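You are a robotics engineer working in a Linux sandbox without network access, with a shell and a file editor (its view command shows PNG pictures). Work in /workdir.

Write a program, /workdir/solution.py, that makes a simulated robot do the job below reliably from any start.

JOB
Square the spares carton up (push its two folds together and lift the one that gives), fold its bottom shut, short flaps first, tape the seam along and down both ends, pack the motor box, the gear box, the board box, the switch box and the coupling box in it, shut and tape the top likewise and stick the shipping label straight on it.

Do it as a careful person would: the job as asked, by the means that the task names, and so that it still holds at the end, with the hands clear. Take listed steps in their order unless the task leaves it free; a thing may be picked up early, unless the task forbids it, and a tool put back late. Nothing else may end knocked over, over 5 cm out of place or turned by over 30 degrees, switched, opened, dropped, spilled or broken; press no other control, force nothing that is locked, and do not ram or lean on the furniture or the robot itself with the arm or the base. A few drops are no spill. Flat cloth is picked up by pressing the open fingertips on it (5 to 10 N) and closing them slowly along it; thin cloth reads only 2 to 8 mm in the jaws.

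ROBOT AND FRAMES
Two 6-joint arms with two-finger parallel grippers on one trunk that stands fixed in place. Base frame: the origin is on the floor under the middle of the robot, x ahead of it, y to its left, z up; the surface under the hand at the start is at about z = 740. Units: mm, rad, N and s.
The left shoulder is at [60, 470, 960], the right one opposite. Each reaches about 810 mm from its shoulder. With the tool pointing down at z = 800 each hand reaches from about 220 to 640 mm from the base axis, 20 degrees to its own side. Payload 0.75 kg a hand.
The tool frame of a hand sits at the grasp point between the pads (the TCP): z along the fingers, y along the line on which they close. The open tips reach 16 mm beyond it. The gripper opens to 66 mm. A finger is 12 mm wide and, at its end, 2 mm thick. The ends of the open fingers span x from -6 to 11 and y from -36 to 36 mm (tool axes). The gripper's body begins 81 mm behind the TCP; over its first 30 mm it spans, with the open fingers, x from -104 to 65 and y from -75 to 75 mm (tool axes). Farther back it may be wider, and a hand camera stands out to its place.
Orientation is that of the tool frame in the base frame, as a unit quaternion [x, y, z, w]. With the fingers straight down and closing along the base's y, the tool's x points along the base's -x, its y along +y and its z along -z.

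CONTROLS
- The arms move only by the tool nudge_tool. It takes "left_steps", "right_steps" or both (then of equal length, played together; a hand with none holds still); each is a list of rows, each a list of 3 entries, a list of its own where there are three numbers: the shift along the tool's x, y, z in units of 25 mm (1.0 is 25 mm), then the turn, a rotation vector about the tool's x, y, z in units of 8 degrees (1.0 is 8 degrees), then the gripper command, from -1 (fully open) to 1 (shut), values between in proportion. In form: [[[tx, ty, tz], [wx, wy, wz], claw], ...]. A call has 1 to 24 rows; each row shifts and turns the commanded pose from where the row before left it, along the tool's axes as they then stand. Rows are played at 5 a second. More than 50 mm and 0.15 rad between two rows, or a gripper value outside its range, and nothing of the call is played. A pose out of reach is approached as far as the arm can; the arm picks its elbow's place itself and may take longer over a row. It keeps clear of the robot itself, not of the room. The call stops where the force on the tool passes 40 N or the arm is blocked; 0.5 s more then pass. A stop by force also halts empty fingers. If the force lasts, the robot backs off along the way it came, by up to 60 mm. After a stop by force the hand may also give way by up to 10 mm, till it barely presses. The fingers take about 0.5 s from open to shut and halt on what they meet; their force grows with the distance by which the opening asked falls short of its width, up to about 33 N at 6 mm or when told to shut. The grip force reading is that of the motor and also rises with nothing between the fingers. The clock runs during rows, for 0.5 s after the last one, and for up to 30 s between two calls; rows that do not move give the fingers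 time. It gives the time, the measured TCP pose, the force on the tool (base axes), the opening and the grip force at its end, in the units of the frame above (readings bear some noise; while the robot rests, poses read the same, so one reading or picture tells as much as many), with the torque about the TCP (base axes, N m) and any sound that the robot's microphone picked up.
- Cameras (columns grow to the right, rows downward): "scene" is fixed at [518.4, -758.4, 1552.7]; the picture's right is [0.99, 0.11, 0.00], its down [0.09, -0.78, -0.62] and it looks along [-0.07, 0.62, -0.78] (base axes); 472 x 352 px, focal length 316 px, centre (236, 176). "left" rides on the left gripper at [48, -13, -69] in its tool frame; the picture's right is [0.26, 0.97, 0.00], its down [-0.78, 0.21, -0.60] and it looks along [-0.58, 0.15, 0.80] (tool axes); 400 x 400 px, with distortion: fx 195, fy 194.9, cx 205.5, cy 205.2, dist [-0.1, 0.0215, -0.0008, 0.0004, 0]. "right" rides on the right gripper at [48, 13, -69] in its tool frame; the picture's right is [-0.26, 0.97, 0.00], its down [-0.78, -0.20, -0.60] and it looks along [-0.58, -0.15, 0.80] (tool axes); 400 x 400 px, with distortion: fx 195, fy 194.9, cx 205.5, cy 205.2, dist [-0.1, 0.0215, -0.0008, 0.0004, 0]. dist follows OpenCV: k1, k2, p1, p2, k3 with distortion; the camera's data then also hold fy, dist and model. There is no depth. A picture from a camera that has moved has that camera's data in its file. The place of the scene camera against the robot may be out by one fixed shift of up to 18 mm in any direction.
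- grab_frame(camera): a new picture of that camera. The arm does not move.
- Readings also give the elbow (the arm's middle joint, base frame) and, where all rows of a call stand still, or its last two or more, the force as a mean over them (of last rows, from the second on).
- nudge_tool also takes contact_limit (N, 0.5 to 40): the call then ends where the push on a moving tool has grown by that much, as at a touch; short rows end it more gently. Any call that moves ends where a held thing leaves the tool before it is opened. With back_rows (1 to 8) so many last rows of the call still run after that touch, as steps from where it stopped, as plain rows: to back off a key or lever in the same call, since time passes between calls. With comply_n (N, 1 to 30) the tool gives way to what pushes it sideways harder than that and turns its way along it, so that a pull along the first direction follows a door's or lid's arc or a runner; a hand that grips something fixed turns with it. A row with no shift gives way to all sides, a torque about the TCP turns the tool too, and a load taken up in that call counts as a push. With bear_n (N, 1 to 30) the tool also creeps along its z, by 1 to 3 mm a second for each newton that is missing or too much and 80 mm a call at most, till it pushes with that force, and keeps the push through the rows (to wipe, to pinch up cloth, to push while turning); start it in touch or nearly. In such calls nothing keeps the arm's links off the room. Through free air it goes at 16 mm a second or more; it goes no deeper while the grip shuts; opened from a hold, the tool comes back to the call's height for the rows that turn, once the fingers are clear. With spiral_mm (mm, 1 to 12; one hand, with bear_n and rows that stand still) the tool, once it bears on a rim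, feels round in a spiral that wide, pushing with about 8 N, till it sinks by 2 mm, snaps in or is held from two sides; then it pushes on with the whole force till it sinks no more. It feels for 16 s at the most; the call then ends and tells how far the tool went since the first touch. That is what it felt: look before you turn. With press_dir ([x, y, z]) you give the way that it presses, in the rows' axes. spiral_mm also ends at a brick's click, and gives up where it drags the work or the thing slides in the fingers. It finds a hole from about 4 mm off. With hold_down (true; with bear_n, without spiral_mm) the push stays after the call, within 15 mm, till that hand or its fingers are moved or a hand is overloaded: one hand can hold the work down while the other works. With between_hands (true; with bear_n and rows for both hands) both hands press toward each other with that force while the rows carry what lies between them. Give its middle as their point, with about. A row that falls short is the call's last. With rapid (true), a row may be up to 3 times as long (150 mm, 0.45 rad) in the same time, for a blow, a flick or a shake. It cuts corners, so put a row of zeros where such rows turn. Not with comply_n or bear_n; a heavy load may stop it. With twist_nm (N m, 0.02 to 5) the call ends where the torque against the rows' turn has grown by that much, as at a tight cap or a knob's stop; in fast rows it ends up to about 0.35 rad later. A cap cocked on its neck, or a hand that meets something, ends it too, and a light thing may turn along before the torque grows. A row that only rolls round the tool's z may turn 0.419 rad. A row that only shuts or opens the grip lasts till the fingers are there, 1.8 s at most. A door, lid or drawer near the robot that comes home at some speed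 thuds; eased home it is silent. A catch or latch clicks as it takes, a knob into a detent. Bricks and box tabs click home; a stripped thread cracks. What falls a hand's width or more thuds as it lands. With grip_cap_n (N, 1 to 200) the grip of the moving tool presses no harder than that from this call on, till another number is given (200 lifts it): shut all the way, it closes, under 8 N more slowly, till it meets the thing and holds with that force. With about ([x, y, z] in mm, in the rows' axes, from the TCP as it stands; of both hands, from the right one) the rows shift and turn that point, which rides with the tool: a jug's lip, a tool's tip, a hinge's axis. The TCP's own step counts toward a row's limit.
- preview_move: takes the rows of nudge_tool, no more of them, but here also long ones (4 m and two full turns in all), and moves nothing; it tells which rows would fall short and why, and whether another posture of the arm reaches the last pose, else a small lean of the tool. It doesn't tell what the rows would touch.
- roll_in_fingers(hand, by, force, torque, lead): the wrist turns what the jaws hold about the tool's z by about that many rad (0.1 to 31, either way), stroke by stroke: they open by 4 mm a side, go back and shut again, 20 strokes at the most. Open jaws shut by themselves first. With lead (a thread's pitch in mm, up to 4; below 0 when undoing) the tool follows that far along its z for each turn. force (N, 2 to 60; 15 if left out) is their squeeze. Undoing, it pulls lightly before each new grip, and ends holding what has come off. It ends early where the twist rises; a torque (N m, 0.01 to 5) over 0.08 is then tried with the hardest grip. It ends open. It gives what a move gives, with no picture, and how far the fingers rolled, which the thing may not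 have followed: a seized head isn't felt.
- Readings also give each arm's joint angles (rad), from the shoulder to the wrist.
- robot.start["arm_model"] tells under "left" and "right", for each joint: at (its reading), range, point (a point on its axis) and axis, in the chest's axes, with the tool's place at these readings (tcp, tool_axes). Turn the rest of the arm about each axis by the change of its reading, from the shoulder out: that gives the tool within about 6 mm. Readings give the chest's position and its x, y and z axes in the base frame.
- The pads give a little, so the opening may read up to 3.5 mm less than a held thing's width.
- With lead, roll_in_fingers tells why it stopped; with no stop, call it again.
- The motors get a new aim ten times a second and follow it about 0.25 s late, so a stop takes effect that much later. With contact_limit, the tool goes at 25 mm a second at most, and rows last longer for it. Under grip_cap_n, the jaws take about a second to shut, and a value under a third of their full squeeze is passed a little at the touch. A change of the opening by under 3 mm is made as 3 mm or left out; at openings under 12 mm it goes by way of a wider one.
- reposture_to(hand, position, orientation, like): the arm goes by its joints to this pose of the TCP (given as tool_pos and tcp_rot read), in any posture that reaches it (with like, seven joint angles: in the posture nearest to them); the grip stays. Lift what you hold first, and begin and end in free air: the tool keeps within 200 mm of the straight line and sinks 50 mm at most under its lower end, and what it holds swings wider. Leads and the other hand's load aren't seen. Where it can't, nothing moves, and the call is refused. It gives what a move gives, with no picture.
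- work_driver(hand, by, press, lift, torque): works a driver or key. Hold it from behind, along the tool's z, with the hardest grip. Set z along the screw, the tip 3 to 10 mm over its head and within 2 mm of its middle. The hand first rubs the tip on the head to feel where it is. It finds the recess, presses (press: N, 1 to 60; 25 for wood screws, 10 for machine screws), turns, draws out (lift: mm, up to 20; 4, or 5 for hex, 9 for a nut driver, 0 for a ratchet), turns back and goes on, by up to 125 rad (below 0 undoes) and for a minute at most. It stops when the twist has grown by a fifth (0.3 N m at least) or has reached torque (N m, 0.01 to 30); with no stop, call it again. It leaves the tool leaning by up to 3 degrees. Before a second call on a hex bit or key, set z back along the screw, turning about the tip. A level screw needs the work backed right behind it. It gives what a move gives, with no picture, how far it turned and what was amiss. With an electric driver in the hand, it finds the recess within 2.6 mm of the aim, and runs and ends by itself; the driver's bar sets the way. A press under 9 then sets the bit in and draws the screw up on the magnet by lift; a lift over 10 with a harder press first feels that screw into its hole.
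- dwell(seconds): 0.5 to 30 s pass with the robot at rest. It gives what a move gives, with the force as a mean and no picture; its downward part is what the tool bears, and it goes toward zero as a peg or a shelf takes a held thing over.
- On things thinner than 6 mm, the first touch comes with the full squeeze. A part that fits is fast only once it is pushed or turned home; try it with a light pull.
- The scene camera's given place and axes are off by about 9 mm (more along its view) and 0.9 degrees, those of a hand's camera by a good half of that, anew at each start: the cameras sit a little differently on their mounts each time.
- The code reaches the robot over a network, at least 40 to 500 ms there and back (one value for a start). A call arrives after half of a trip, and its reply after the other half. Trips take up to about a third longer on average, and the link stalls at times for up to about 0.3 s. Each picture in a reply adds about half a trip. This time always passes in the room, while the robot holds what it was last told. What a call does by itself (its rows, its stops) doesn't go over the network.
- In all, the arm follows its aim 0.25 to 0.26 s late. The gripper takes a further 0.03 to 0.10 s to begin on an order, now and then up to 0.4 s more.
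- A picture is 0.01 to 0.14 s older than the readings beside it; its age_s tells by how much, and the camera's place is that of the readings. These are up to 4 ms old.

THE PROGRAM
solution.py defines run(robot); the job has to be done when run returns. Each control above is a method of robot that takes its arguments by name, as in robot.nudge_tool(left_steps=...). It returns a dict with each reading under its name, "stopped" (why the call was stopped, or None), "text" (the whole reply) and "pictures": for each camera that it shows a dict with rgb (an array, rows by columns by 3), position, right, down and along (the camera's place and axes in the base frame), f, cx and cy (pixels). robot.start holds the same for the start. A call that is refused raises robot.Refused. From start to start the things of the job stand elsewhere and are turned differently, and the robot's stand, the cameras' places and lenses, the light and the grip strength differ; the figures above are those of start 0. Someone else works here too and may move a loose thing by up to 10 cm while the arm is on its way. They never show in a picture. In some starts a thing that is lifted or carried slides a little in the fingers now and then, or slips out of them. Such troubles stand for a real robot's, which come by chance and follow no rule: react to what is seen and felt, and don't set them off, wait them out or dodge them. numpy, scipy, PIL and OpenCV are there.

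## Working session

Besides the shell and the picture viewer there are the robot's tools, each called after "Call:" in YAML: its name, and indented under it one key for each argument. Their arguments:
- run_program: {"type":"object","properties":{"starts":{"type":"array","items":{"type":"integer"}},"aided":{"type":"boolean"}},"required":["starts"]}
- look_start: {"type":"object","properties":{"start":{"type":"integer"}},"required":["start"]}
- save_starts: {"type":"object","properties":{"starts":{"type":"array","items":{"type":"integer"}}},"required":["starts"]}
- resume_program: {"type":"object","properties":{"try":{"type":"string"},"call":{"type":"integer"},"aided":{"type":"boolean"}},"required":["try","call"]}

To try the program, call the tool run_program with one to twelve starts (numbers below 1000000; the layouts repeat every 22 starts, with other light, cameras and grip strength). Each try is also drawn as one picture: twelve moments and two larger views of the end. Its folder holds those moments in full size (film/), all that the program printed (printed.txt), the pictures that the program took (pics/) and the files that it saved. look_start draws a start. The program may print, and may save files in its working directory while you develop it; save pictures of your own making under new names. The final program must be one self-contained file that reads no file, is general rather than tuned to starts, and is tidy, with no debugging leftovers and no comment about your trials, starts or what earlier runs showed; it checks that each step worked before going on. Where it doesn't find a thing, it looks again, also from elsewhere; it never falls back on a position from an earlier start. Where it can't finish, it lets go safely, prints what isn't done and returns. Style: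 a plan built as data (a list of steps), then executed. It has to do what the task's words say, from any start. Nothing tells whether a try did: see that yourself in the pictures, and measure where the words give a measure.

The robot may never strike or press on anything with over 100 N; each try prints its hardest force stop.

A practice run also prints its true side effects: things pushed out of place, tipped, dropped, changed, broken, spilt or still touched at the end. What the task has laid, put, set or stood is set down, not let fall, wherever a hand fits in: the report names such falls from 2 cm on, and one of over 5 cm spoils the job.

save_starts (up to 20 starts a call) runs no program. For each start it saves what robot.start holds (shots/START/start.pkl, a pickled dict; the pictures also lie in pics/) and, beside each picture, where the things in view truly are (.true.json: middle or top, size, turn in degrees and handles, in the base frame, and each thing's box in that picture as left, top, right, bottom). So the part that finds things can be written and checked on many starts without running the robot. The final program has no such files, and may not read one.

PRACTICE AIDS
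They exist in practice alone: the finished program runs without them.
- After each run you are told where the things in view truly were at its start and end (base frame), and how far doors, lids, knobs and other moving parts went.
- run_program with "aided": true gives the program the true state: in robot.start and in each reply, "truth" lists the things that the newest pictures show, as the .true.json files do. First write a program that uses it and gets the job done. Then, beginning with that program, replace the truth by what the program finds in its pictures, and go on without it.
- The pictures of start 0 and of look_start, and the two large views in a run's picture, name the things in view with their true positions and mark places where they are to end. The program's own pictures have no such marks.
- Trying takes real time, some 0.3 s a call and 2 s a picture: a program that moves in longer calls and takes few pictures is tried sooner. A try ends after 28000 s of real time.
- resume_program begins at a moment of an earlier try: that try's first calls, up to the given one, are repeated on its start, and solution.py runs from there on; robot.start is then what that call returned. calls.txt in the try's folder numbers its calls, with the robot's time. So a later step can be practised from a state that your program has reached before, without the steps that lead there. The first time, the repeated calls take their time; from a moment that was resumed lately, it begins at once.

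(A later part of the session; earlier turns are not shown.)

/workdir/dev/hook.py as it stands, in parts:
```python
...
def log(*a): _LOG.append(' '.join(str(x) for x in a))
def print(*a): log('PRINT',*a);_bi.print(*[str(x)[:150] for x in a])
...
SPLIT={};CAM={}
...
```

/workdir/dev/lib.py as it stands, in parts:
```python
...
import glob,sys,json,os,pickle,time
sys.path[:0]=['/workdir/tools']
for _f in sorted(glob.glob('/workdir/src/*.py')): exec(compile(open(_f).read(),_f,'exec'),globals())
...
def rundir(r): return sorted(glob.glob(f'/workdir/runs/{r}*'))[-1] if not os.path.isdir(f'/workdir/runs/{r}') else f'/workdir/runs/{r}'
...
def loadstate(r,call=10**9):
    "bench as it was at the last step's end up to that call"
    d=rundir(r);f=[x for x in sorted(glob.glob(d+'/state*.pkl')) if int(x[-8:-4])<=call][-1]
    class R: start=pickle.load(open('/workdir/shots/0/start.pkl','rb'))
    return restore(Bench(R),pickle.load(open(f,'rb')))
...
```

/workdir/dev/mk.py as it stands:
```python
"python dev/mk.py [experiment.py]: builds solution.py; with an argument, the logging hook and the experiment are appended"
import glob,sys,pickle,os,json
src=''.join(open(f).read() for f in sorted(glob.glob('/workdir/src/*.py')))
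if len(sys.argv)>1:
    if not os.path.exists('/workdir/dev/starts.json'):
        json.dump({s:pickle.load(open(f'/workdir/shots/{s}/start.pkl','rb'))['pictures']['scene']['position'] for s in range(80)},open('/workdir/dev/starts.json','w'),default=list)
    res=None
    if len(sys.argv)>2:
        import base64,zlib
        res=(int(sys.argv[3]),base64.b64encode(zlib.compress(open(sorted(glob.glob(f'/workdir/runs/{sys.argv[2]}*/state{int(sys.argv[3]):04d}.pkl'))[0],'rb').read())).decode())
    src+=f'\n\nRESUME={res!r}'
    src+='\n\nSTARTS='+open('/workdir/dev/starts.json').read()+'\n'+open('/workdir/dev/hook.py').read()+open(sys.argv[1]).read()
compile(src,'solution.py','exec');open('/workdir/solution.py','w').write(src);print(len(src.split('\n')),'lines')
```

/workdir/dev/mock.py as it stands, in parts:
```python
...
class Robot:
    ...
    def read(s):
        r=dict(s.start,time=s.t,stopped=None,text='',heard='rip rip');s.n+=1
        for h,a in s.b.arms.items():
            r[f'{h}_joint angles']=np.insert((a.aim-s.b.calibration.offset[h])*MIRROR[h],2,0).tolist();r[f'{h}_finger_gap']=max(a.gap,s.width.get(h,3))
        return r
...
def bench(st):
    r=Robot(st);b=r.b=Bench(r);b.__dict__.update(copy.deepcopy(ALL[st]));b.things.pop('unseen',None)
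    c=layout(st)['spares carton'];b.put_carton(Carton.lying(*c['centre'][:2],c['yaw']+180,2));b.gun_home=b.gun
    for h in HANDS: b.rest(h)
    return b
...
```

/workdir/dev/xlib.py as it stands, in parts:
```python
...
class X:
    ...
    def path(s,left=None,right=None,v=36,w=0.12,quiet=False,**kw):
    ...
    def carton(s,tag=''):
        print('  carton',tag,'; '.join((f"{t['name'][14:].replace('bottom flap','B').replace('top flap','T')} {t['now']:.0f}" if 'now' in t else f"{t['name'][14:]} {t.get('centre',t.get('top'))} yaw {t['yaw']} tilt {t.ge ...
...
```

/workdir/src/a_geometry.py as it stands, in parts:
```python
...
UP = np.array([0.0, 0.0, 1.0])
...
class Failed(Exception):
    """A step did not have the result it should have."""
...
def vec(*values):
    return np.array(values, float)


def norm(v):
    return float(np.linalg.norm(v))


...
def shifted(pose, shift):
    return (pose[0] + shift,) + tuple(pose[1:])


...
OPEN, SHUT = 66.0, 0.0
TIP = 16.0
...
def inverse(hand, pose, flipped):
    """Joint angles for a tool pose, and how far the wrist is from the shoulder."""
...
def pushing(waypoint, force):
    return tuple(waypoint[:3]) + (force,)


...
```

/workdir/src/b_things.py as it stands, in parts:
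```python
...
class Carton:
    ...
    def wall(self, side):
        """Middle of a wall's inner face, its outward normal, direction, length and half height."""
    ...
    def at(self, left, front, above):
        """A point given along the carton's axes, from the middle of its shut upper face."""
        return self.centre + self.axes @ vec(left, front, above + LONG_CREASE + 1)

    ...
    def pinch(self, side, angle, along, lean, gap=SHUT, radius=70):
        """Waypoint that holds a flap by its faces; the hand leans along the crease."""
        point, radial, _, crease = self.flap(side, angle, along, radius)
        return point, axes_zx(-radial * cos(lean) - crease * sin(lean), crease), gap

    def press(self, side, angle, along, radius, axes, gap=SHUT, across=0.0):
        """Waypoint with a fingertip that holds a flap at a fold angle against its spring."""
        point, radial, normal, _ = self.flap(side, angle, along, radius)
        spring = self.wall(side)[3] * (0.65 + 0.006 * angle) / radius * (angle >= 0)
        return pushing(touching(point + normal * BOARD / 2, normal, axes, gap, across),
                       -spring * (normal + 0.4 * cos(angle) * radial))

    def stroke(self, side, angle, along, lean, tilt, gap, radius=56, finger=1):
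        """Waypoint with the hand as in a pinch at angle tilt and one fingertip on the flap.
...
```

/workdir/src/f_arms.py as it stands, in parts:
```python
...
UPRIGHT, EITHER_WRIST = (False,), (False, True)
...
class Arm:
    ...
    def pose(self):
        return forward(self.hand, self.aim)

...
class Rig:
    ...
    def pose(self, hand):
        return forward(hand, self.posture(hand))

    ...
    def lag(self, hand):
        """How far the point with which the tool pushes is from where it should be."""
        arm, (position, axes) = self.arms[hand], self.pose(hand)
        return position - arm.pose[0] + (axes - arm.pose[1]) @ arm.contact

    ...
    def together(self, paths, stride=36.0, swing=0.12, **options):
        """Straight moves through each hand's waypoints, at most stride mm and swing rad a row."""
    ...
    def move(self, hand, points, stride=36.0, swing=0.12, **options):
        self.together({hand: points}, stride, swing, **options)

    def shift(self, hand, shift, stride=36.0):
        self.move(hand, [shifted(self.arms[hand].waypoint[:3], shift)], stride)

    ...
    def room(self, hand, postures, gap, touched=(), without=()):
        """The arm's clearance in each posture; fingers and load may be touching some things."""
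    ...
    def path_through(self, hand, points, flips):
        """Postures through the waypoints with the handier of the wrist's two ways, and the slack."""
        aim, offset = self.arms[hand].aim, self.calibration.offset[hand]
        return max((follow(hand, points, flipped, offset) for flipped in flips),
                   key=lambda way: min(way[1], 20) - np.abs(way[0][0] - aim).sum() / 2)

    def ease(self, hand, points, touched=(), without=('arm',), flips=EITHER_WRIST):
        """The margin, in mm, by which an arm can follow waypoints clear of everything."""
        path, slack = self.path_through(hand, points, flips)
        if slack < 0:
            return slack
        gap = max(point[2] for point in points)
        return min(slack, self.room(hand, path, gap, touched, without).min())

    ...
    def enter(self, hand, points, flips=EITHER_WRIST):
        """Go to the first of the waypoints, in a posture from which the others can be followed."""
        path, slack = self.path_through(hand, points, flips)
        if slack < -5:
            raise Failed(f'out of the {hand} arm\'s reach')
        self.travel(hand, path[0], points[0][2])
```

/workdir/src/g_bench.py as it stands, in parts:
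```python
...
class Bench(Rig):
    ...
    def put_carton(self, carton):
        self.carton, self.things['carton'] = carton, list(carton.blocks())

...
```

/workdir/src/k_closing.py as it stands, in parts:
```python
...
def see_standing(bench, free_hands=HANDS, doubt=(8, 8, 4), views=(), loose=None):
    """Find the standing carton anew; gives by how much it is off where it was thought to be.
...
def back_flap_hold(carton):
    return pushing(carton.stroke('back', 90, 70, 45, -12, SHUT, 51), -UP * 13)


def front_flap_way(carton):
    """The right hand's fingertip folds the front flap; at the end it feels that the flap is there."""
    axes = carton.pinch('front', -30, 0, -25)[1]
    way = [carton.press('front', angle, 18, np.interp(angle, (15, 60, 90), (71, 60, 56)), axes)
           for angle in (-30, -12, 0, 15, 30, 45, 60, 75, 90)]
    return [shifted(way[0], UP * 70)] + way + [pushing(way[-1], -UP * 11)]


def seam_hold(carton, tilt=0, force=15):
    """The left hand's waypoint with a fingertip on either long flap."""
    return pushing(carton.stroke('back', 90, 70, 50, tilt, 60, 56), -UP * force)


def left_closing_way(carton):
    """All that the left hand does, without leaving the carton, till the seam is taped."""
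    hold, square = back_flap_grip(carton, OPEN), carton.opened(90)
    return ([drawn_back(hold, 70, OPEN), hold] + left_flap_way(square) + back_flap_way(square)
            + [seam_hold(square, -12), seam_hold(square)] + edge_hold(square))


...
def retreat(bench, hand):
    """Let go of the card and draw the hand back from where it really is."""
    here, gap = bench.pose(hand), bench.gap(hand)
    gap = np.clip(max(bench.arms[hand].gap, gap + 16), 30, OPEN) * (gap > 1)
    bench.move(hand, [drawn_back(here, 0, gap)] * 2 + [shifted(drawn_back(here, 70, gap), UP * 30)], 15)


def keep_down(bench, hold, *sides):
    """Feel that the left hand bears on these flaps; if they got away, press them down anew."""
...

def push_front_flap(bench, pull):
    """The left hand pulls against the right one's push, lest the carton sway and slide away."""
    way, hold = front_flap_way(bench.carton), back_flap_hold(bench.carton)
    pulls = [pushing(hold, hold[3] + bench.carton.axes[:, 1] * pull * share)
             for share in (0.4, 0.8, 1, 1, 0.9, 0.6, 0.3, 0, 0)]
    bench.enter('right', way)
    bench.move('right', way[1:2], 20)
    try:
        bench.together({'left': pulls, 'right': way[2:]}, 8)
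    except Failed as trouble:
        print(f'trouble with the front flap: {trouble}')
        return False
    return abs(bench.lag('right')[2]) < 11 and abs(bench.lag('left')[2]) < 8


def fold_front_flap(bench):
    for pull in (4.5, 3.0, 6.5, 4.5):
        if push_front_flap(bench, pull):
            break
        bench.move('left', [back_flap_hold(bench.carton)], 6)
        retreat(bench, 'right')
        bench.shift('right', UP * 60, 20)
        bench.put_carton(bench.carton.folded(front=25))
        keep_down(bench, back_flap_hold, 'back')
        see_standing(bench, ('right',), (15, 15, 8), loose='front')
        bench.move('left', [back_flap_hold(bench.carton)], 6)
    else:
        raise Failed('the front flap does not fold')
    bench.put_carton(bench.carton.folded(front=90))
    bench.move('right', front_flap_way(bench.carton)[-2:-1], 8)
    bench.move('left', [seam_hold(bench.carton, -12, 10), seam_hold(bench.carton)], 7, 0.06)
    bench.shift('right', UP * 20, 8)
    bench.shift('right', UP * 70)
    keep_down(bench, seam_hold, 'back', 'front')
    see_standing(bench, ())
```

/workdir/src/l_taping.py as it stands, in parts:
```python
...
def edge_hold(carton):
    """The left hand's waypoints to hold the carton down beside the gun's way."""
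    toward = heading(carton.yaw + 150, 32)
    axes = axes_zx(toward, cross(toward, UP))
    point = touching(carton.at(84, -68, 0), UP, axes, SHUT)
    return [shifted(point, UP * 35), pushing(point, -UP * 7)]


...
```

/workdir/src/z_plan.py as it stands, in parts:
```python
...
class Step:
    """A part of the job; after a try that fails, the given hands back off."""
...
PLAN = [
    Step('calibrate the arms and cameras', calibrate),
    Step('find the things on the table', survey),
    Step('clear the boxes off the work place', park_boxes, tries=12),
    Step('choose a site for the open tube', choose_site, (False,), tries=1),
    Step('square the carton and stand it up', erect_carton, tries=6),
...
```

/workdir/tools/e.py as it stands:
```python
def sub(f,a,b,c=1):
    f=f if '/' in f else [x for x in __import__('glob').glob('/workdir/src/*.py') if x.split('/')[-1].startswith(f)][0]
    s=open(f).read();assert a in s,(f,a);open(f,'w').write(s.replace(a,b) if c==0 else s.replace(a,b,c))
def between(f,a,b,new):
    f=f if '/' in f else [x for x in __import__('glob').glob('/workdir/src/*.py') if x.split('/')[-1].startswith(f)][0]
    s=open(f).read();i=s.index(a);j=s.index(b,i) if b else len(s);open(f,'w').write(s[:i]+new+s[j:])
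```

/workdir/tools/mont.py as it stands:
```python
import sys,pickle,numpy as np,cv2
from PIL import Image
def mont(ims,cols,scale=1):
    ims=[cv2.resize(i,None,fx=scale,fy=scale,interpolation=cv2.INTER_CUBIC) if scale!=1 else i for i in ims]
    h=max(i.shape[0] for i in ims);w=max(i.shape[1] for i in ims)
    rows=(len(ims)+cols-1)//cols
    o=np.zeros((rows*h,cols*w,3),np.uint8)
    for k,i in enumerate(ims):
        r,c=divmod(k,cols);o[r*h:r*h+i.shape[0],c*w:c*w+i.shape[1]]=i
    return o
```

View /workdir/v/a.png

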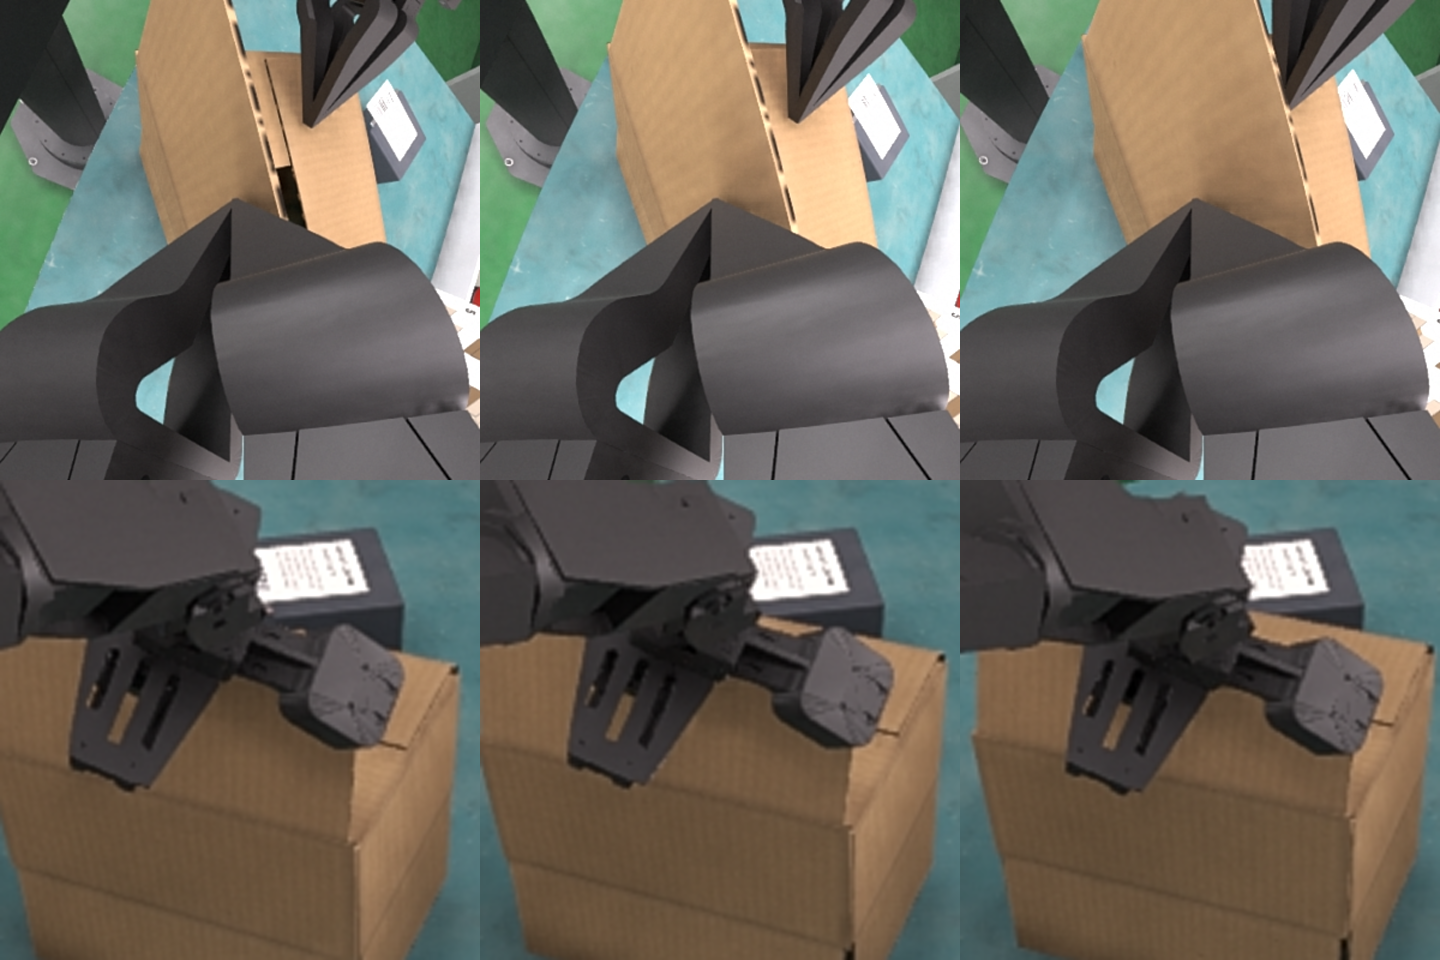

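```bash
cd /workdir; ls runs | grep -E '^10[5-7]' | tr '\n' ' '; for r in runs/106* runs/107*; do echo $r; grep -A1 "snap" $r/log.txt | grep -v "^--" | sed 's/; leftB.*//' | cut -c1-150 | head -24; done
```

```text
105_start1 105_start10 105_start12 105_start13 105_start14 105_start16 105_start18 105_start19 105_start20 105_start21 105_start4 105_start8 106_start19 107_start19 runs/106_start19
    snap 273:  [354, -248, 877] y-54.0 t90; backB 90; backT 3; backW 92; frontB -6
      L [ 74.2 -21.   14.8] R [-31.2 132.5  73.4] [-0.8 -0.4  3.2]
    snap 276:  [354, -248, 877] y-54.0 t90; backB 90; frontB -6; frontT -3
      L [ 74.2 -21.   16.1] R [-29.7 111.7  81.6] [ 0.9  6.5 -2.4]
    snap 279:  [354, -247, 877] y-54.0 t90; backB 90; backT 4; backW 92; frontB -3
      L [ 74.  -22.4  16.1] R [-29.1  95.1  85. ] [ 0.6  7.9 -2.8]
    snap 282:  [362, -242, 876] y-54.0 t90; backB 90; backT 9; frontB 3; frontT -4
      L [ 74.3 -31.4  14.6] R [-28.8  77.4  82. ] [ 0.7 10.1 -0.3]
    snap 285:  [370, -239, 877] y-53.0 t91; backB 90; backT 13; frontB 10; frontT -3
      L [ 74.  -39.3  14.4] R [-30.2  61.6  72.5] [ 0.2 10.   0.8]
    snap 288:  [384, -237, 877] y-50.0 t91; backB 90; backT 17; frontB 10; frontT -3
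      L [ 73.1 -47.7  13.9] R [-30.8  49.3  58.8] [ 1.1 11.9  1.4]
    snap 291:  [398, -236, 877] y-45.0 t91; backB 90; frontB 9; frontT -2
      L [ 72.8 -52.9  13.8] R [-31.5  40.3  42.3] [-0.2 12.1  2.1]
    snap 294:  [407, -236, 877] y-42.0 t91; backB 90; backW 92; frontB 5; frontT -2; leftT 3; leftW 88; rightB 90; rightW 88
      L [ 72.9 -57.   13.5] R [-32.1  37.7  23.2] [-2.8  5.5  7.7]
    snap 297:  [410, -236, 876] y-41.0 t91; backB 90; frontB 2; frontT -2; leftT 2; leftW 88; rightB 90; rightW 88
      L [ 72.9 -57.   13.5] R [-29.9  37.4   4.4] [-0.5  2.8  3.1]
    snap 300:  [409, -235, 877] y-41.0 t91; backB 90; leftW 88; rightB 90; rightW 88
      L [80.7 -6.7 17. ] R [-27.2  37.9   3.6] [-0.8  4.9  1.7]
    snap 302:  [409, -235, 876] y-41.0 t91; backB 90; leftW 88; rightB 90; rightW 88
      L [80.  -3.1  9.5] R [-27.2  37.9   3.6] [-0.8  4.2  1.3]
    snap 304:  [410, -235, 876] y-41.0 t91; backB 90; frontB 2; leftW 88; rightB 90; rightW 88
      L [79.4 -3.4 10.1] R [-26.2  35.8  29.4] [ 0.4  1.6 -7.3]
runs/107_start19
    snap 273:  [354, -248, 877] y-54.0 t90; backB 90; backT 3; backW 92; frontB -6; frontT -3
      L [ 74.2 -21.   14.8] R [  5.2 133.3  72.9] [-1.6 -0.2  3.2]
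    snap 276:  [351, -244, 880] y-54.0 t90; backB 90; backT 3; backW 92; frontB -6; frontT -3
      L [ 79.4 -22.1  16.6] R [  8.1 111.6  83.4] [ 0.1  6.2 -3.3]
    snap 279:  [350, -244, 880] y-54.0 t90; backB 90; backT 3; backW 92; frontB -2; frontT -3
      L [ 80.3 -21.   17.3] R [ 8.5 95.8 85.8] [ 0.7  7.8 -1.6]
    snap 282:  [351, -244, 880] y-54.0 t90; backB 90; backT 3; backW 92; frontB 13; frontT -3
      L [ 80.4 -21.3  16.6] R [ 8.5 77.4 83.1] [-0.2 11.4  0.7]
    snap 285:  [354, -242, 880] y-54.0 t90; backB 90; backT 5; backW 92; frontB 26; frontT -5
      L [ 80.1 -25.5  16.6] R [ 8.7 59.6 75.5] [ 0.7 12.   1.8]
    snap 288:  [354, -243, 880] y-54.0 t90; backB 90; backW 92; frontB 42; frontT -5
      L [ 79.9 -25.1  16.4] R [ 9.2 43.7 65.1] [-0.6  8.7  5. ]
    snap 291:  [353, -243, 880] y-54.0 t90; backB 90; backW 92; frontB 58; frontT -4
      L [ 80.  -24.6  17. ] R [ 8.3 32.4 51.6] [-0.4  5.5  5.6]
    snap 294:  [353, -243, 880] y-54.0 t90; backB 90; backW 92; frontB 76; frontT -4
      L [ 80.3 -23.5  16.6] R [ 8.6 30.2 30.8] [-1.  -3.   9.1]
    snap 297:  [352, -244, 880] y-54.0 t90; backB 90; backW 92; frontB 90; frontT -4
      L [ 80.7 -22.8  17.1] R [ 8.4 30.2 15.4] [-2.  -2.8 12.5]
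    snap 300:  [354, -247, 876] y-54.0 t90; backB 90; backW 92; frontB 90; frontT -4
      L [ 80.9 -24.1  15.5] R [ 3.  30.  12.4] [-3.4 -1.7 19.3]
    snap 303:  [354, -247, 876] y-54.0 t90; backB 90; backW 92; frontB 90; frontT -4
      L [ 80.5 -24.1  16.3] R [ 3.  29.9 12.5] [-2.8 -0.2  9.3]
    snap 306:  [354, -247, 876] y-54.0 t90; backB 90; backW 92; frontB 90; frontT -4
      L [ 80.4 -10.4  20.9] R [ 2.7 30.5 12.5] [-2.5  0.3 10.2]
```

```bash
cd /workdir; grep -h "push_front_flap.*| l" runs/1{09,10}_*/log.txt | sed 's/r[0-9]* g[0-9.]* F([^)]*) est([^)]*)//g' | cut -c1-110 | awk '{$1="";$2="";$3="";print}' | head -50
cat > /tmp/ed.py <<'E'
import sys;sys.path.insert(0,'/workdir/tools')
from e import *
between('k_','def front_flap_way(carton):','def seam_hold(','''def hooking_way(carton):
    """The left hand's inner finger goes on holding the back flap; the outer one hooks the wall."""
    return [pushing(carton.stroke('back', 90, 66, 45, tilt, gap, radius, -1), -UP * 14)
            for tilt, gap, radius in ((4, 14, 50), (6, OPEN, 44), (-18, OPEN, 44), (-20, 56, 48))]


def front_flap_way(carton):
    """The right hand's fingertip folds the front flap; at the end it feels that the flap is there."""
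    axes = carton.pinch('front', -30, 0, -25)[1]
    way = [carton.press('front', angle, np.interp(angle, (45, 90), (36, 18)),
                        np.interp(angle, (30, 90), (74, 60)), axes)
           for angle in (-30, -12, 0, 15, 30, 45, 60, 75, 90)]
    return [shifted(way[0], UP * 70)] + way + [pushing(way[-1], -UP * 11)]


''')
sub('k_','''            + [seam_hold(square, -12), seam_hold(square)] + edge_hold(square))''','''            + hooking_way(square) + [seam_hold(square, -12), seam_hold(square)] + edge_hold(square))''')
between('k_','def push_front_flap(bench, pull):','    bench.put_carton(bench.carton.folded(front=90))','''def push_front_flap(bench):
    """The left hand pulls against the right one's push, the harder the more the carton yields."""
    way, hook, front = front_flap_way(bench.carton), hooking_way(bench.carton), bench.carton.axes[:, 1]
    bench.move('left', hook, 8, 0.07)
    bench.enter('right', way)
    bench.move('right', way[1:2], 20)
    pull = 6.0
    try:
        for point, share in zip(way[2:], (0.2, 0.5, 0.95, 1, 0.85, 0.55, 0.25, 0.1, 0.1)):
            bench.together({'left': [pushing(hook[-1], hook[-1][3] + front * pull * share)],
                            'right': [point]}, 8)
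            pull = np.clip(pull - 0.15 * bench.lag('left') @ front, 4, 10)
        folded = norm(bench.lag('right') * (0.6, 0.6, 1)) < 12 and abs(bench.lag('left')[2]) < 9
    except Failed as trouble:
        print(f'trouble with the front flap: {trouble}')
        folded = False
    bench.move('left', hook[::-1] + [back_flap_hold(bench.carton)], 8, 0.07)
    return folded


def fold_front_flap(bench):
    for _ in range(4):
        if push_front_flap(bench):
            break
        retreat(bench, 'right')
        bench.shift('right', UP * 60, 20)
        bench.put_carton(bench.carton.folded(front=25))
        keep_down(bench, back_flap_hold, 'back')
        see_standing(bench, ('right',), (15, 15, 8), loose='front')
        bench.move('left', [back_flap_hold(bench.carton)], 6)
    else:
        raise Failed('the front flap does not fold')
''')
E
python /tmp/ed.py; grep -n "hooking_way" src/*.py
cat > /tmp/t4.py <<'E'
exec(open('/workdir/dev/lib.py').read())
import re
for r in sorted(os.listdir('/workdir/runs')):
    if not r.startswith('110'): continue
    L=open(rundir(r)+'/log.txt').read();calls=[int(c) for c in re.findall(r"== take the tape gun .* call (\d+)",L)]
    for c in calls:
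        b=loadstate(r,c);C=b.carton
        hk=hooking_way(C);fw=front_flap_way(C)
        e=[b.ease('left',w,(),('arm','carton')) for w in (hk,[back_flap_hold(C)],[seam_hold(C)])]+[b.ease('right',fw,(),('arm','carton'))]
        b.arms['left'].aim=inverse('left',hk[-1][:2],b.arms['left'].flipped)[0];b.arms['left'].gap=56
        p=b.path_through('right',fw,EITHER_WRIST)[0]
        print(r,c,vec(*e),'arms',b.room('right',p,SHUT,(),b.things).min().round())
E
python /tmp/t4.py
```

```text
   | l lag(-12,-4,-1) rd19 | r lag(1,2,0) rd18
   | l lag(-13,-5,2) rd15 | r lag(1,1,2) rd22
   | l lag(-8,-3,-3) rd11 | r lag(6,-1,3) rd19
   | l lag(-3,2,-2) rd15 | r lag(2,1,1) rd19
   | l lag(-16,-6,-4) rd19 | r lag(8,5,22) rd33
   | l lag(-20,-8,-6) rd17 | r lag(8,5,20) rd31
   | l lag(-26,-12,-5) rd19 | r lag(2,-1,-5) rd16
   | l lag(-3,2,-1) rd17 | r lag(8,-3,3) rd21
   | l lag(-11,-6,0) rd20 | r lag(4,-1,-1) rd18
   | l lag(-3,1,2) rd14 | r lag(1,-1,-1) rd21
   | l lag(14,13,-5) rd12 | r lag(0,-9,-14) rd14
   | l lag(5,6,-3) rd16 | r lag(13,-19,-5) rd20
   | l lag(-11,-5,-3) rd21 | r lag(10,-3,0) rd18
   | l lag(-5,1,-1) rd21 | r lag(9,-3,2) rd21
   | l lag(-4,-1,0) rd19 | r lag(6,0,1) rd23
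   | l lag(-12,-6,-2) rd18 | r lag(6,-5,1) rd19
   | l lag(-8,-2,-1) rd16 | r lag(1,1,1) rd19
   | l lag(-10,-3,0) rd15 | r lag(3,0,1) rd18
   | l lag(13,13,-3) rd14 | r lag(-6,-9,-11) rd25
   | l lag(-12,-4,0) rd17 | r lag(4,-3,6) rd30
   | l lag(18,14,-1) rd18 | r lag(-2,-8,-13) rd14
   | l lag(7,7,2) rd18 | r lag(11,-19,-2) rd27
src/i_boxes.py:193:def hooking_ways(hand, box, edge, shift, beyond):
src/i_boxes.py:211:            for way in hooking_ways(hand, bench.things[name][0], edge, shift, beyond):
src/k_closing.py:127:def hooking_way(carton):
src/k_closing.py:151:            + hooking_way(square) + [seam_hold(square, -12), seam_hold(square)] + edge_hold(square))
src/k_closing.py:263:    way, hook, front = front_flap_way(bench.carton), hooking_way(bench.carton), bench.carton.axes[:, 1]
110_start42 309 [ 33.7  39.9  50.1 116.2] arms 71.0
110_start42 612 [27.6 36.5 44.3 99.9] arms 71.0
110_start43 264 [ 41.7  48.3  57.7 115.4] arms 71.0
110_start43 561 [22.3 27.9 37.1 98.5] arms 71.0
110_start47 350 [ 56.9  62.6  59.6 116. ] arms 71.0
110_start48 318 [ 40.3  47.7  55.6 115.8] arms 71.0
110_start48 614 [ 31.7  37.8  47.8 101.9] arms 71.0
110_start49 296 [ -3.4  27.8 -16.9 -10.9] arms 71.0
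110_start50 358 [ 37.7  45.3  52.7 116. ] arms 71.0
110_start51 335 [ 50.5  58.7  64.9 115.9] arms 71.0
110_start51 641 [22.6 30.1 42.1 97.4] arms 71.0
110_start52 315 [ 38.7  50.7  49.4 115.8] arms 71.0
110_start52 613 [ 24.2  31.7  42.6 101.9] arms 71.0
110_start53 309 [ 43.7  52.4  57.6 115.7] arms 71.0
110_start54 277 [ 49.9  62.9  59.5 114. ] arms 71.0
```

```bash
cd /workdir; sed -i 's/hooking_way(/wall_hook(/g' src/k_closing.py; cat > dev/x17.py <<'E'
SPLIT['push_front_flap']=1
def back_off(b): pass
def give_up(*a): pass
PLAN[:]=[Step('front',fold_front_flap,tries=1)]
_snap0=snap
def tip(s,h): p,a=s.pose(h);return (p+a[:,2]*TIP-s.carton.at(0,0,0))@s.carton.axes
def snap(s,what='spares',camera='scene'):
    _snap0(s);log('      L',tip(s,'left'),'R',tip(s,'right'),vec(*s.reading['right_contact_force'])@s.carton.axes)
E
python dev/mk.py dev/x17.py 110_start49 278
```

```text
3189 lines
```

Call:
resume_program:
  try: "110_start49"
  call: 279
  aided: true

```text
start 49: the program ran to its end; ended at 647 s after 48 calls; force stops 0; side effects: sc carton back bottom is still touched; sc carton front bottom is still touched; picture: runs/112_start49/film.png
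truly, at the start (base frame, mm): spares carton middle [447.0, -242.0, 742.0], turned -106.0 degrees; motor box middle [378.0, 45.0, 763.0], turned 163.0 degrees; spares carton inside top [404.0, -229.0, 828.0], turned -106.0 degrees; gear box middle [393.0, 168.0, 756.0], turned 165.0 degrees; board box middle [503.0, 128.0, 751.0], turned -76.0 degrees; switch box middle [461.0, -64.0, 753.0], turned 88.0 degrees; coupling box middle [549.0, -55.0, 755.0], turned -88.0 degrees; shipping label middle [633.0, 84.0, 815.0], turned -108.0 degrees; spares carton left bottom flap middle [370.0, -183.0, 749.0], turned to 0.0 degrees (shut 90.0, open 0.0); spares carton front bottom flap middle [357.0, -216.0, 742.0], turned to 0.0 degrees (shut 90.0, open 0.0); spares carton left wall middle [457.0, -208.0, 749.0], turned to 2.0 degrees (shut 90.0, open 0.0); spares carton back bottom flap middle [309.0, -379.0, 752.0], turned to 0.0 degrees (shut 90.0, open 0.0); spares carton left top flap middle [543.0, -233.0, 749.0], turned to 0.0 degrees (shut 90.0, open 0.0); spares carton back wall middle [400.0, -405.0, 752.0], turned to 178.0 degrees (shut 90.0, open 0.0); spares carton front top flap middle [537.0, -268.0, 742.0], turned to 0.0 degrees (shut 90.0, open 0.0); spares carton right bottom flap middle [303.0, -414.0, 745.0], turned to -0.0 degrees (shut 90.0, open 0.0)
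truly, at the end (base frame, mm): spares carton middle [382.0, -236.0, 876.0], turned -52.0 degrees; motor box middle [315.0, -896.0, 763.0], turned 121.0 degrees; spares carton inside top [450.0, -183.0, 921.0], turned -52.0 degrees; shipping label middle [633.0, 84.0, 815.0], turned -108.0 degrees; spares carton left bottom flap middle [403.0, -123.0, 923.0], turned to 90.0 degrees (shut 90.0, open 0.0); spares carton left wall middle [377.0, -88.0, 876.0], turned to 88.5 degrees (shut 90.0, open 0.0); spares carton front bottom flap middle [416.0, -210.0, 927.0], turned to 90.3 degrees (shut 90.0, open 0.0); spares carton back bottom flap middle [487.0, -159.0, 927.0], turned to 90.3 degrees (shut 90.0, open 0.0); spares carton back wall middle [522.0, -133.0, 876.0], turned to 91.5 degrees (shut 90.0, open 0.0); spares carton right bottom flap middle [501.0, -246.0, 923.0], turned to 90.0 degrees (shut 90.0, open 0.0); spares carton left top flap middle [377.0, -87.0, 786.0], turned to -1.4 degrees (shut 90.0, open 0.0); spares carton front top flap middle [386.0, -233.0, 782.0], turned to 6.6 degrees (shut 90.0, open 0.0); spares carton right wall middle [527.0, -281.0, 876.0], turned to 88.5 degrees (shut 90.0, open 0.0); spares carton right top flap middle [526.0, -280.0, 786.0], turned to 1.3 degrees (shut 90.0, open 0.0); label feeder middle [658.0, 76.0, 777.0], turned -108.0 degrees
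truly, parts that move: spares carton left bottom flap turns from 90 (shut) to 0 (open) degrees: 0 at the start, 0 to 90 on the way, 90 at the end; spares carton front bottom flap turns from 90 (shut) to 0 (open) degrees: 0 at the start, -6.4 to 90.3 on the way, 90.3 at the end; spares carton left wall turns from 90 (shut) to 0 (open) degrees: 2 at the start, 2 to 88.6 on the way, 88.5 at the end; spares carton back bottom flap turns from 90 (shut) to 0 (open) degrees: 0 at the start, 0 to 90.3 on the way, 90.3 at the end; spares carton left top flap turns from 90 (shut) to 0 (open) degrees: 0 at the start, -1.4 to 0 on the way, -1.4 at the end; spares carton back wall turns from 90 (shut) to 0 (open) degrees: 178 at the start, 91.4 to 178 on the way, 91.5 at the end; spares carton front top flap turns from 90 (shut) to 0 (open) degrees: 0 at the start, -4.7 to 10.1 on the way, 6.6 at the end; spares carton right bottom flap turns from 90 (shut) to 0 (open) degrees: -0 at the start, -0 to 90.8 on the way, 90 at the end
done
```

```bash
cd /workdir; sed 's/; leftB 90.*//; s/push_front_flap/pff/' runs/112_start49/log.txt | cut -c1-200
```

```text
START 49
resumed; lags [array([-6. , -2.4, -3.4]), array([ 2.6, -0.7, -0.7])]
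== front () call 278 t590
#279 t592 pff:2307 | l lag(-11,-8,-5) r1 g14.3 F(0,0,-14) est(3,-1,-12) rd18
    snap 280:  [391, -228, 876] y-52.0 t91; backB 90; backT 13; backW 91; frontB -6; frontT -5
      L [ 61.1 -30.2   2.7] R [-138.7   89.5   57.8] [ 3.2  0.9 -2.6]
#281 t594 pff:2307 | l lag(-17,-10,-5) r2 g66.0 F(0,0,-14) est(6,-4,-12) rd16
    snap 282:  [391, -227, 877] y-52.0 t91; backB 90; backT 13; backW 91; frontB -6; frontT -5
      L [ 62.6 -55.9   5.7] R [-139.    89.2   58.6] [ 2.6  0.9 -3.5]
#283 t597 pff:2307 | l lag(17,13,-5) r2 g66.0 F(0,0,-14) est(1,-7,-12) rd21
    snap 284:  [388, -231, 876] y-52.0 t90; backB 90; backT 8; backW 92; frontB -6; frontT 2
      L [ 59.3 -97.4  -8.1] R [-139.    89.2   58.6] [ 0.5  0.8 -2.1]
#285 t599 pff:2307 | l lag(8,6,-5) r2 g57.0 F(0,0,-14) est(2,-6,-12) rd22
    snap 286:  [387, -232, 876] y-52.0 t90; backB 90; backT 7; backW 92; frontB -6; frontT 3
      L [ 59.5 -77.4  -8.2] R [-139.2   88.9   58.9] [ 0.9 -0.1 -2.2]
#288 t604 pff:2309 | r lag(2,1,0) r0 g0.0 F(0,0,0) est(0,-1,2) rd5
    snap 289:  [386, -233, 876] y-52.0 t90; backB 90; backT 6; backW 92; frontB -6; frontT 4
      L [ 59.5 -75.5  -8. ] R [ 32.8 122.8  60.7] [-0.9 -0.8  4.8]
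#290 t606 pff:2313 | l lag(3,2,-5) r2 g57.0 F(-1,-1,-14) est(1,-4,-12) rd25 | r lag(2,1,0) r0 g0.0 F(0,0,0) est(-1,-1,1) rd8
    snap 291:  [382, -236, 876] y-52.0 t90; backB 90; backT 3; backW 92; frontB -6; frontT 7
      L [ 59.4 -71.1  -8.2] R [ 35.1 102.   70.4] [ 0.5  7.8 -3.1]
#292 t608 pff:2313 | l lag(1,1,-5) r2 g56.7 F(-3,-2,-14) est(-1,-5,-12) rd22 | r lag(4,0,-3) r0 g0.0 F(2,1,-1) est(1,1,1) rd9
    snap 293:  [381, -237, 876] y-52.0 t90; backB 90; backT 2; backW 92; frontT 8
      L [ 59.9 -68.9  -7.7] R [35.2 86.6 71. ] [1.8 8.3 0.3]
#294 t611 pff:2313 | l lag(1,1,-4) r2 g56.7 F(-5,-4,-14) est(-2,-8,-12) rd22 | r lag(2,-2,-3) r1 g0.0 F(2,1,-2) est(1,2,-2) rd12
    snap 295:  [380, -238, 876] y-52.0 t90; backB 90; backW 92; frontB 15; frontT 8
      L [ 60.1 -68.6  -7.3] R [35.2 69.8 68.3] [-0.3 12.4  0.4]
#296 t613 pff:2313 | l lag(-1,0,-5) r2 g56.7 F(-5,-4,-14) est(-3,-8,-12) rd26 | r lag(2,-1,-4) r1 g0.0 F(1,1,-2) est(2,2,-1) rd13
    snap 297:  [380, -238, 876] y-52.0 t90; backB 90; backW 92; frontB 30; frontT 8
      L [ 60.3 -66.6  -8.6] R [35.2 51.4 60.7] [ 0.4 13.4 -0.7]
#298 t615 pff:2313 | l lag(-1,0,-5) r2 g57.0 F(-5,-4,-14) est(-2,-8,-12) rd23 | r lag(3,0,-1) r0 g0.0 F(1,1,-3) est(1,1,-2) rd12
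    snap 299:  [380, -238, 876] y-52.0 t90; backB 90; backW 92; frontB 45; frontT 8
      L [ 60.3 -66.6  -8.6] R [35.3 36.8 49.6] [-0.3 11.   3.4]
#300 t618 pff:2313 | l lag(-2,-1,-5) r2 g57.0 F(-3,-2,-14) est(0,-6,-12) rd26 | r lag(0,5,0) r1 g0.0 F(1,1,-3) est(1,-2,-3) rd10
    snap 301:  [378, -239, 875] y-52.0 t90; backB 90; backW 92; frontB 60; frontT 10
      L [ 60.2 -65.   -8.3] R [34.9 27.1 34.5] [4.  7.6 4.5]
#302 t620 pff:2313 | l lag(-2,-2,-5) r2 g57.4 F(-1,-1,-14) est(1,-4,-12) rd22 | r lag(-2,6,-2) r1 g0.0 F(1,0,-4) est(-1,-3,-2) rd10
    snap 303:  [378, -239, 875] y-52.0 t90; backB 90; backW 92; frontB 76; frontT 10
      L [ 59.8 -65.   -7.9] R [30.8 24.3 16. ] [ 1.8 -2.3  9.3]
#304 t622 pff:2313 | l lag(-2,-2,-5) r2 g57.4 F(0,0,-14) est(2,-3,-12) rd20 | r lag(-3,6,-2) r1 g0.0 F(0,0,-5) est(-1,-4,-4) rd9
    snap 305:  [377, -239, 875] y-52.0 t90; backB 90; backW 92; frontB 90; frontT 10
      L [ 59.9 -64.3  -7.9] R [26.1 25.6 -0.6] [ 3.6 -1.6  8.5]
#306 t624 pff:2313 | l lag(-2,-2,-5) r2 g57.4 F(0,0,-14) est(2,-3,-12) rd21 | r lag(-3,6,-3) r1 g0.0 F(0,0,-11) est(-1,-4,-9) rd16
    snap 307:  [377, -240, 875] y-52.0 t90; backB 90; backW 92; frontB 90; frontT 10
      L [ 59.9 -64.5  -8. ] R [25.7 26.  -1.1] [ 3.1  4.4 15.1]
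#308 t626 pff:2320 | l lag(-2,-2,-5) r2 g57.4 F(0,0,-14) est(2,-3,-12) rd20
    snap 309:  [377, -240, 875] y-52.0 t90; backB 90; backW 92; frontB 90; frontT 10
      L [ 59.9 -64.6  -8.1] R [25.7 26.  -1.1] [ 3.7  4.5 16.3]
#310 t628 pff:2320 | l lag(-6,-5,-5) r2 g66.0 F(0,0,-14) est(2,-1,-12) rd20
    snap 311:  [378, -239, 875] y-52.0 t90; backB 90; backW 92; frontB 90; frontT 10
      L [ 60.  -67.9  -8.9] R [26.4 25.8 -0.9] [ 4.2  2.7 14.5]
#312 t630 pff:2320 | l lag(-5,-2,-4) r2 g66.0 F(0,0,-14) est(4,-4,-12) rd16
    snap 313:  [378, -239, 875] y-52.0 t90; backB 90; backW 92; frontB 90; frontT 10
      L [ 61.7 -69.9   5.9] R [26.1 25.4 -0.9] [ 2.6  2.8 15.2]
#314 t633 pff:2320 | l lag(2,3,-4) r2 g13.9 F(0,0,-14) est(4,-7,-12) rd27
    snap 315:  [379, -238, 876] y-52.0 t90; backB 90; backW 92; frontB 90; frontT 9
      L [ 61.7 -46.9   3. ] R [24.5 25.2 -1.1] [ 4.1  1.8 15.7]
#316 t635 pff:2320 | l lag(3,3,-3) r1 g0.0 F(0,0,-13) est(2,-4,-12) rd23
    snap 317:  [379, -238, 876] y-52.0 t90; backB 90; backW 92; frontB 90; frontT 9
      L [ 64.2 -41.6   3.7] R [25.3 25.7 -1. ] [ 3.5  1.4 16.2]
#318 t637 fold_front_flap:2337 | r lag(-2,6,-2) r1 g0.0 F(0,0,-5) est(0,-3,-3) rd10
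#319 t640 fold_front_flap:2338 | l lag(2,1,-4) r1 g60.5 F(0,0,-15) est(2,-5,-13) rd24
#320 t642 fold_front_flap:2339 | r lag(2,1,-2) r0 g0.0 F(0,0,0) est(0,0,1) rd6
#321 t643 fold_front_flap:2340 | r lag(2,0,-2) r0 g0.0 F(0,0,0) est(-1,-1,0) rd5
  #326 see [ 447.3 -186.4  128.5   90. ] -> [ 450.9 -184.1  127.2   90.1] front [ 381.5 -236.7  877.5] | truth  [382, -236, 876] y-52.0 t90; backB 90; backW 92; frontB 90; frontT 7
   cpu 2 site [ 447.2 -193.9  129.1]
MARK 326
PRINT done
```

```bash
cd /workdir; cat > /tmp/ed.py <<'E'
import sys;sys.path.insert(0,'/workdir/tools')
from e import *
between('k_','def wall_hook(carton):','def front_flap_way(','''def wall_hook(carton):
    """The left hand's inner finger goes on holding the back flap; the outer one hooks the wall."""
    return [pushing(carton.stroke('back', 90, along, 45, tilt, gap, radius, -1), -UP * 13)
            for along, tilt, gap, radius in ((70, 14, SHUT, 52), (60, 14, 14, 52), (86, 14, OPEN, 48),
                                             (56, 12, OPEN, 47), (70, -18, OPEN, 47), (68, -20, 56, 48))]


''')
E
python /tmp/ed.py; python /tmp/t4.py | cut -c1-60; python dev/mk.py dev/x17.py 110_start49 278
```

```text
3190 lines
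Traceback (most recent call last):
  File "/tmp/t4.py", line 8, in <module>
    hk=hooking_way(C);fw=front_flap_way(C)
       ^^^^^^^^^^^
NameError: name 'hooking_way' is not defined
```

Call:
resume_program:
  try: "110_start49"
  call: 279
  aided: true

```text
start 49: the program ran to its end; ended at 655 s after 52 calls; force stops 0; side effects: sc carton back bottom is still touched; sc carton front bottom is still touched; picture: runs/113_start49/film.png
truly, at the start (base frame, mm): spares carton middle [447.0, -242.0, 742.0], turned -106.0 degrees; motor box middle [378.0, 45.0, 763.0], turned 163.0 degrees; spares carton inside top [404.0, -229.0, 828.0], turned -106.0 degrees; gear box middle [393.0, 168.0, 756.0], turned 165.0 degrees; board box middle [503.0, 128.0, 751.0], turned -76.0 degrees; switch box middle [461.0, -64.0, 753.0], turned 88.0 degrees; coupling box middle [549.0, -55.0, 755.0], turned -88.0 degrees; shipping label middle [633.0, 84.0, 815.0], turned -108.0 degrees; spares carton left bottom flap middle [370.0, -183.0, 749.0], turned to 0.0 degrees (shut 90.0, open 0.0); spares carton front bottom flap middle [357.0, -216.0, 742.0], turned to 0.0 degrees (shut 90.0, open 0.0); spares carton left wall middle [457.0, -208.0, 749.0], turned to 2.0 degrees (shut 90.0, open 0.0); spares carton back bottom flap middle [309.0, -379.0, 752.0], turned to 0.0 degrees (shut 90.0, open 0.0); spares carton left top flap middle [543.0, -233.0, 749.0], turned to 0.0 degrees (shut 90.0, open 0.0); spares carton back wall middle [400.0, -405.0, 752.0], turned to 178.0 degrees (shut 90.0, open 0.0); spares carton front top flap middle [537.0, -268.0, 742.0], turned to 0.0 degrees (shut 90.0, open 0.0); spares carton right bottom flap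 middle [303.0, -414.0, 745.0], turned to -0.0 degrees (shut 90.0, open 0.0)
truly, at the end (base frame, mm): spares carton middle [380.0, -243.0, 876.0], turned -51.0 degrees; spares carton inside top [448.0, -188.0, 921.0], turned -51.0 degrees; shipping label middle [633.0, 84.0, 815.0], turned -108.0 degrees; spares carton left bottom flap middle [399.0, -131.0, 923.0], turned to 90.0 degrees (shut 90.0, open 0.0); spares carton left wall middle [373.0, -96.0, 876.0], turned to 87.8 degrees (shut 90.0, open 0.0); spares carton front bottom flap middle [414.0, -216.0, 927.0], turned to 90.3 degrees (shut 90.0, open 0.0); spares carton back bottom flap middle [486.0, -166.0, 927.0], turned to 90.3 degrees (shut 90.0, open 0.0); spares carton back wall middle [519.0, -139.0, 876.0], turned to 92.2 degrees (shut 90.0, open 0.0); spares carton right bottom flap middle [500.0, -251.0, 923.0], turned to 90.0 degrees (shut 90.0, open 0.0); spares carton front top flap middle [381.0, -243.0, 783.0], turned to 0.4 degrees (shut 90.0, open 0.0); spares carton right wall middle [526.0, -286.0, 876.0], turned to 87.8 degrees (shut 90.0, open 0.0); spares carton right top flap middle [526.0, -286.0, 787.0], turned to -0.1 degrees (shut 90.0, open 0.0); label feeder middle [658.0, 76.0, 777.0], turned -108.0 degrees
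truly, parts that move: spares carton left bottom flap turns from 90 (shut) to 0 (open) degrees: 0 at the start, 0 to 90 on the way, 90 at the end; spares carton front bottom flap turns from 90 (shut) to 0 (open) degrees: 0 at the start, -6.4 to 90.3 on the way, 90.3 at the end; spares carton left wall turns from 90 (shut) to 0 (open) degrees: 2 at the start, 2 to 88.6 on the way, 87.8 at the end; spares carton back bottom flap turns from 90 (shut) to 0 (open) degrees: 0 at the start, 0 to 90.3 on the way, 90.3 at the end; spares carton left top flap turns from 90 (shut) to 0 (open) degrees: 0 at the start, -0.8 to 0 on the way, -0.8 at the end; spares carton back wall turns from 90 (shut) to 0 (open) degrees: 178 at the start, 91.4 to 178 on the way, 92.2 at the end; spares carton front top flap turns from 90 (shut) to 0 (open) degrees: 0 at the start, -4.7 to 0.6 on the way, 0.4 at the end; spares carton right bottom flap turns from 90 (shut) to 0 (open) degrees: -0 at the start, -0 to 90 on the way, 90 at the end
done
```

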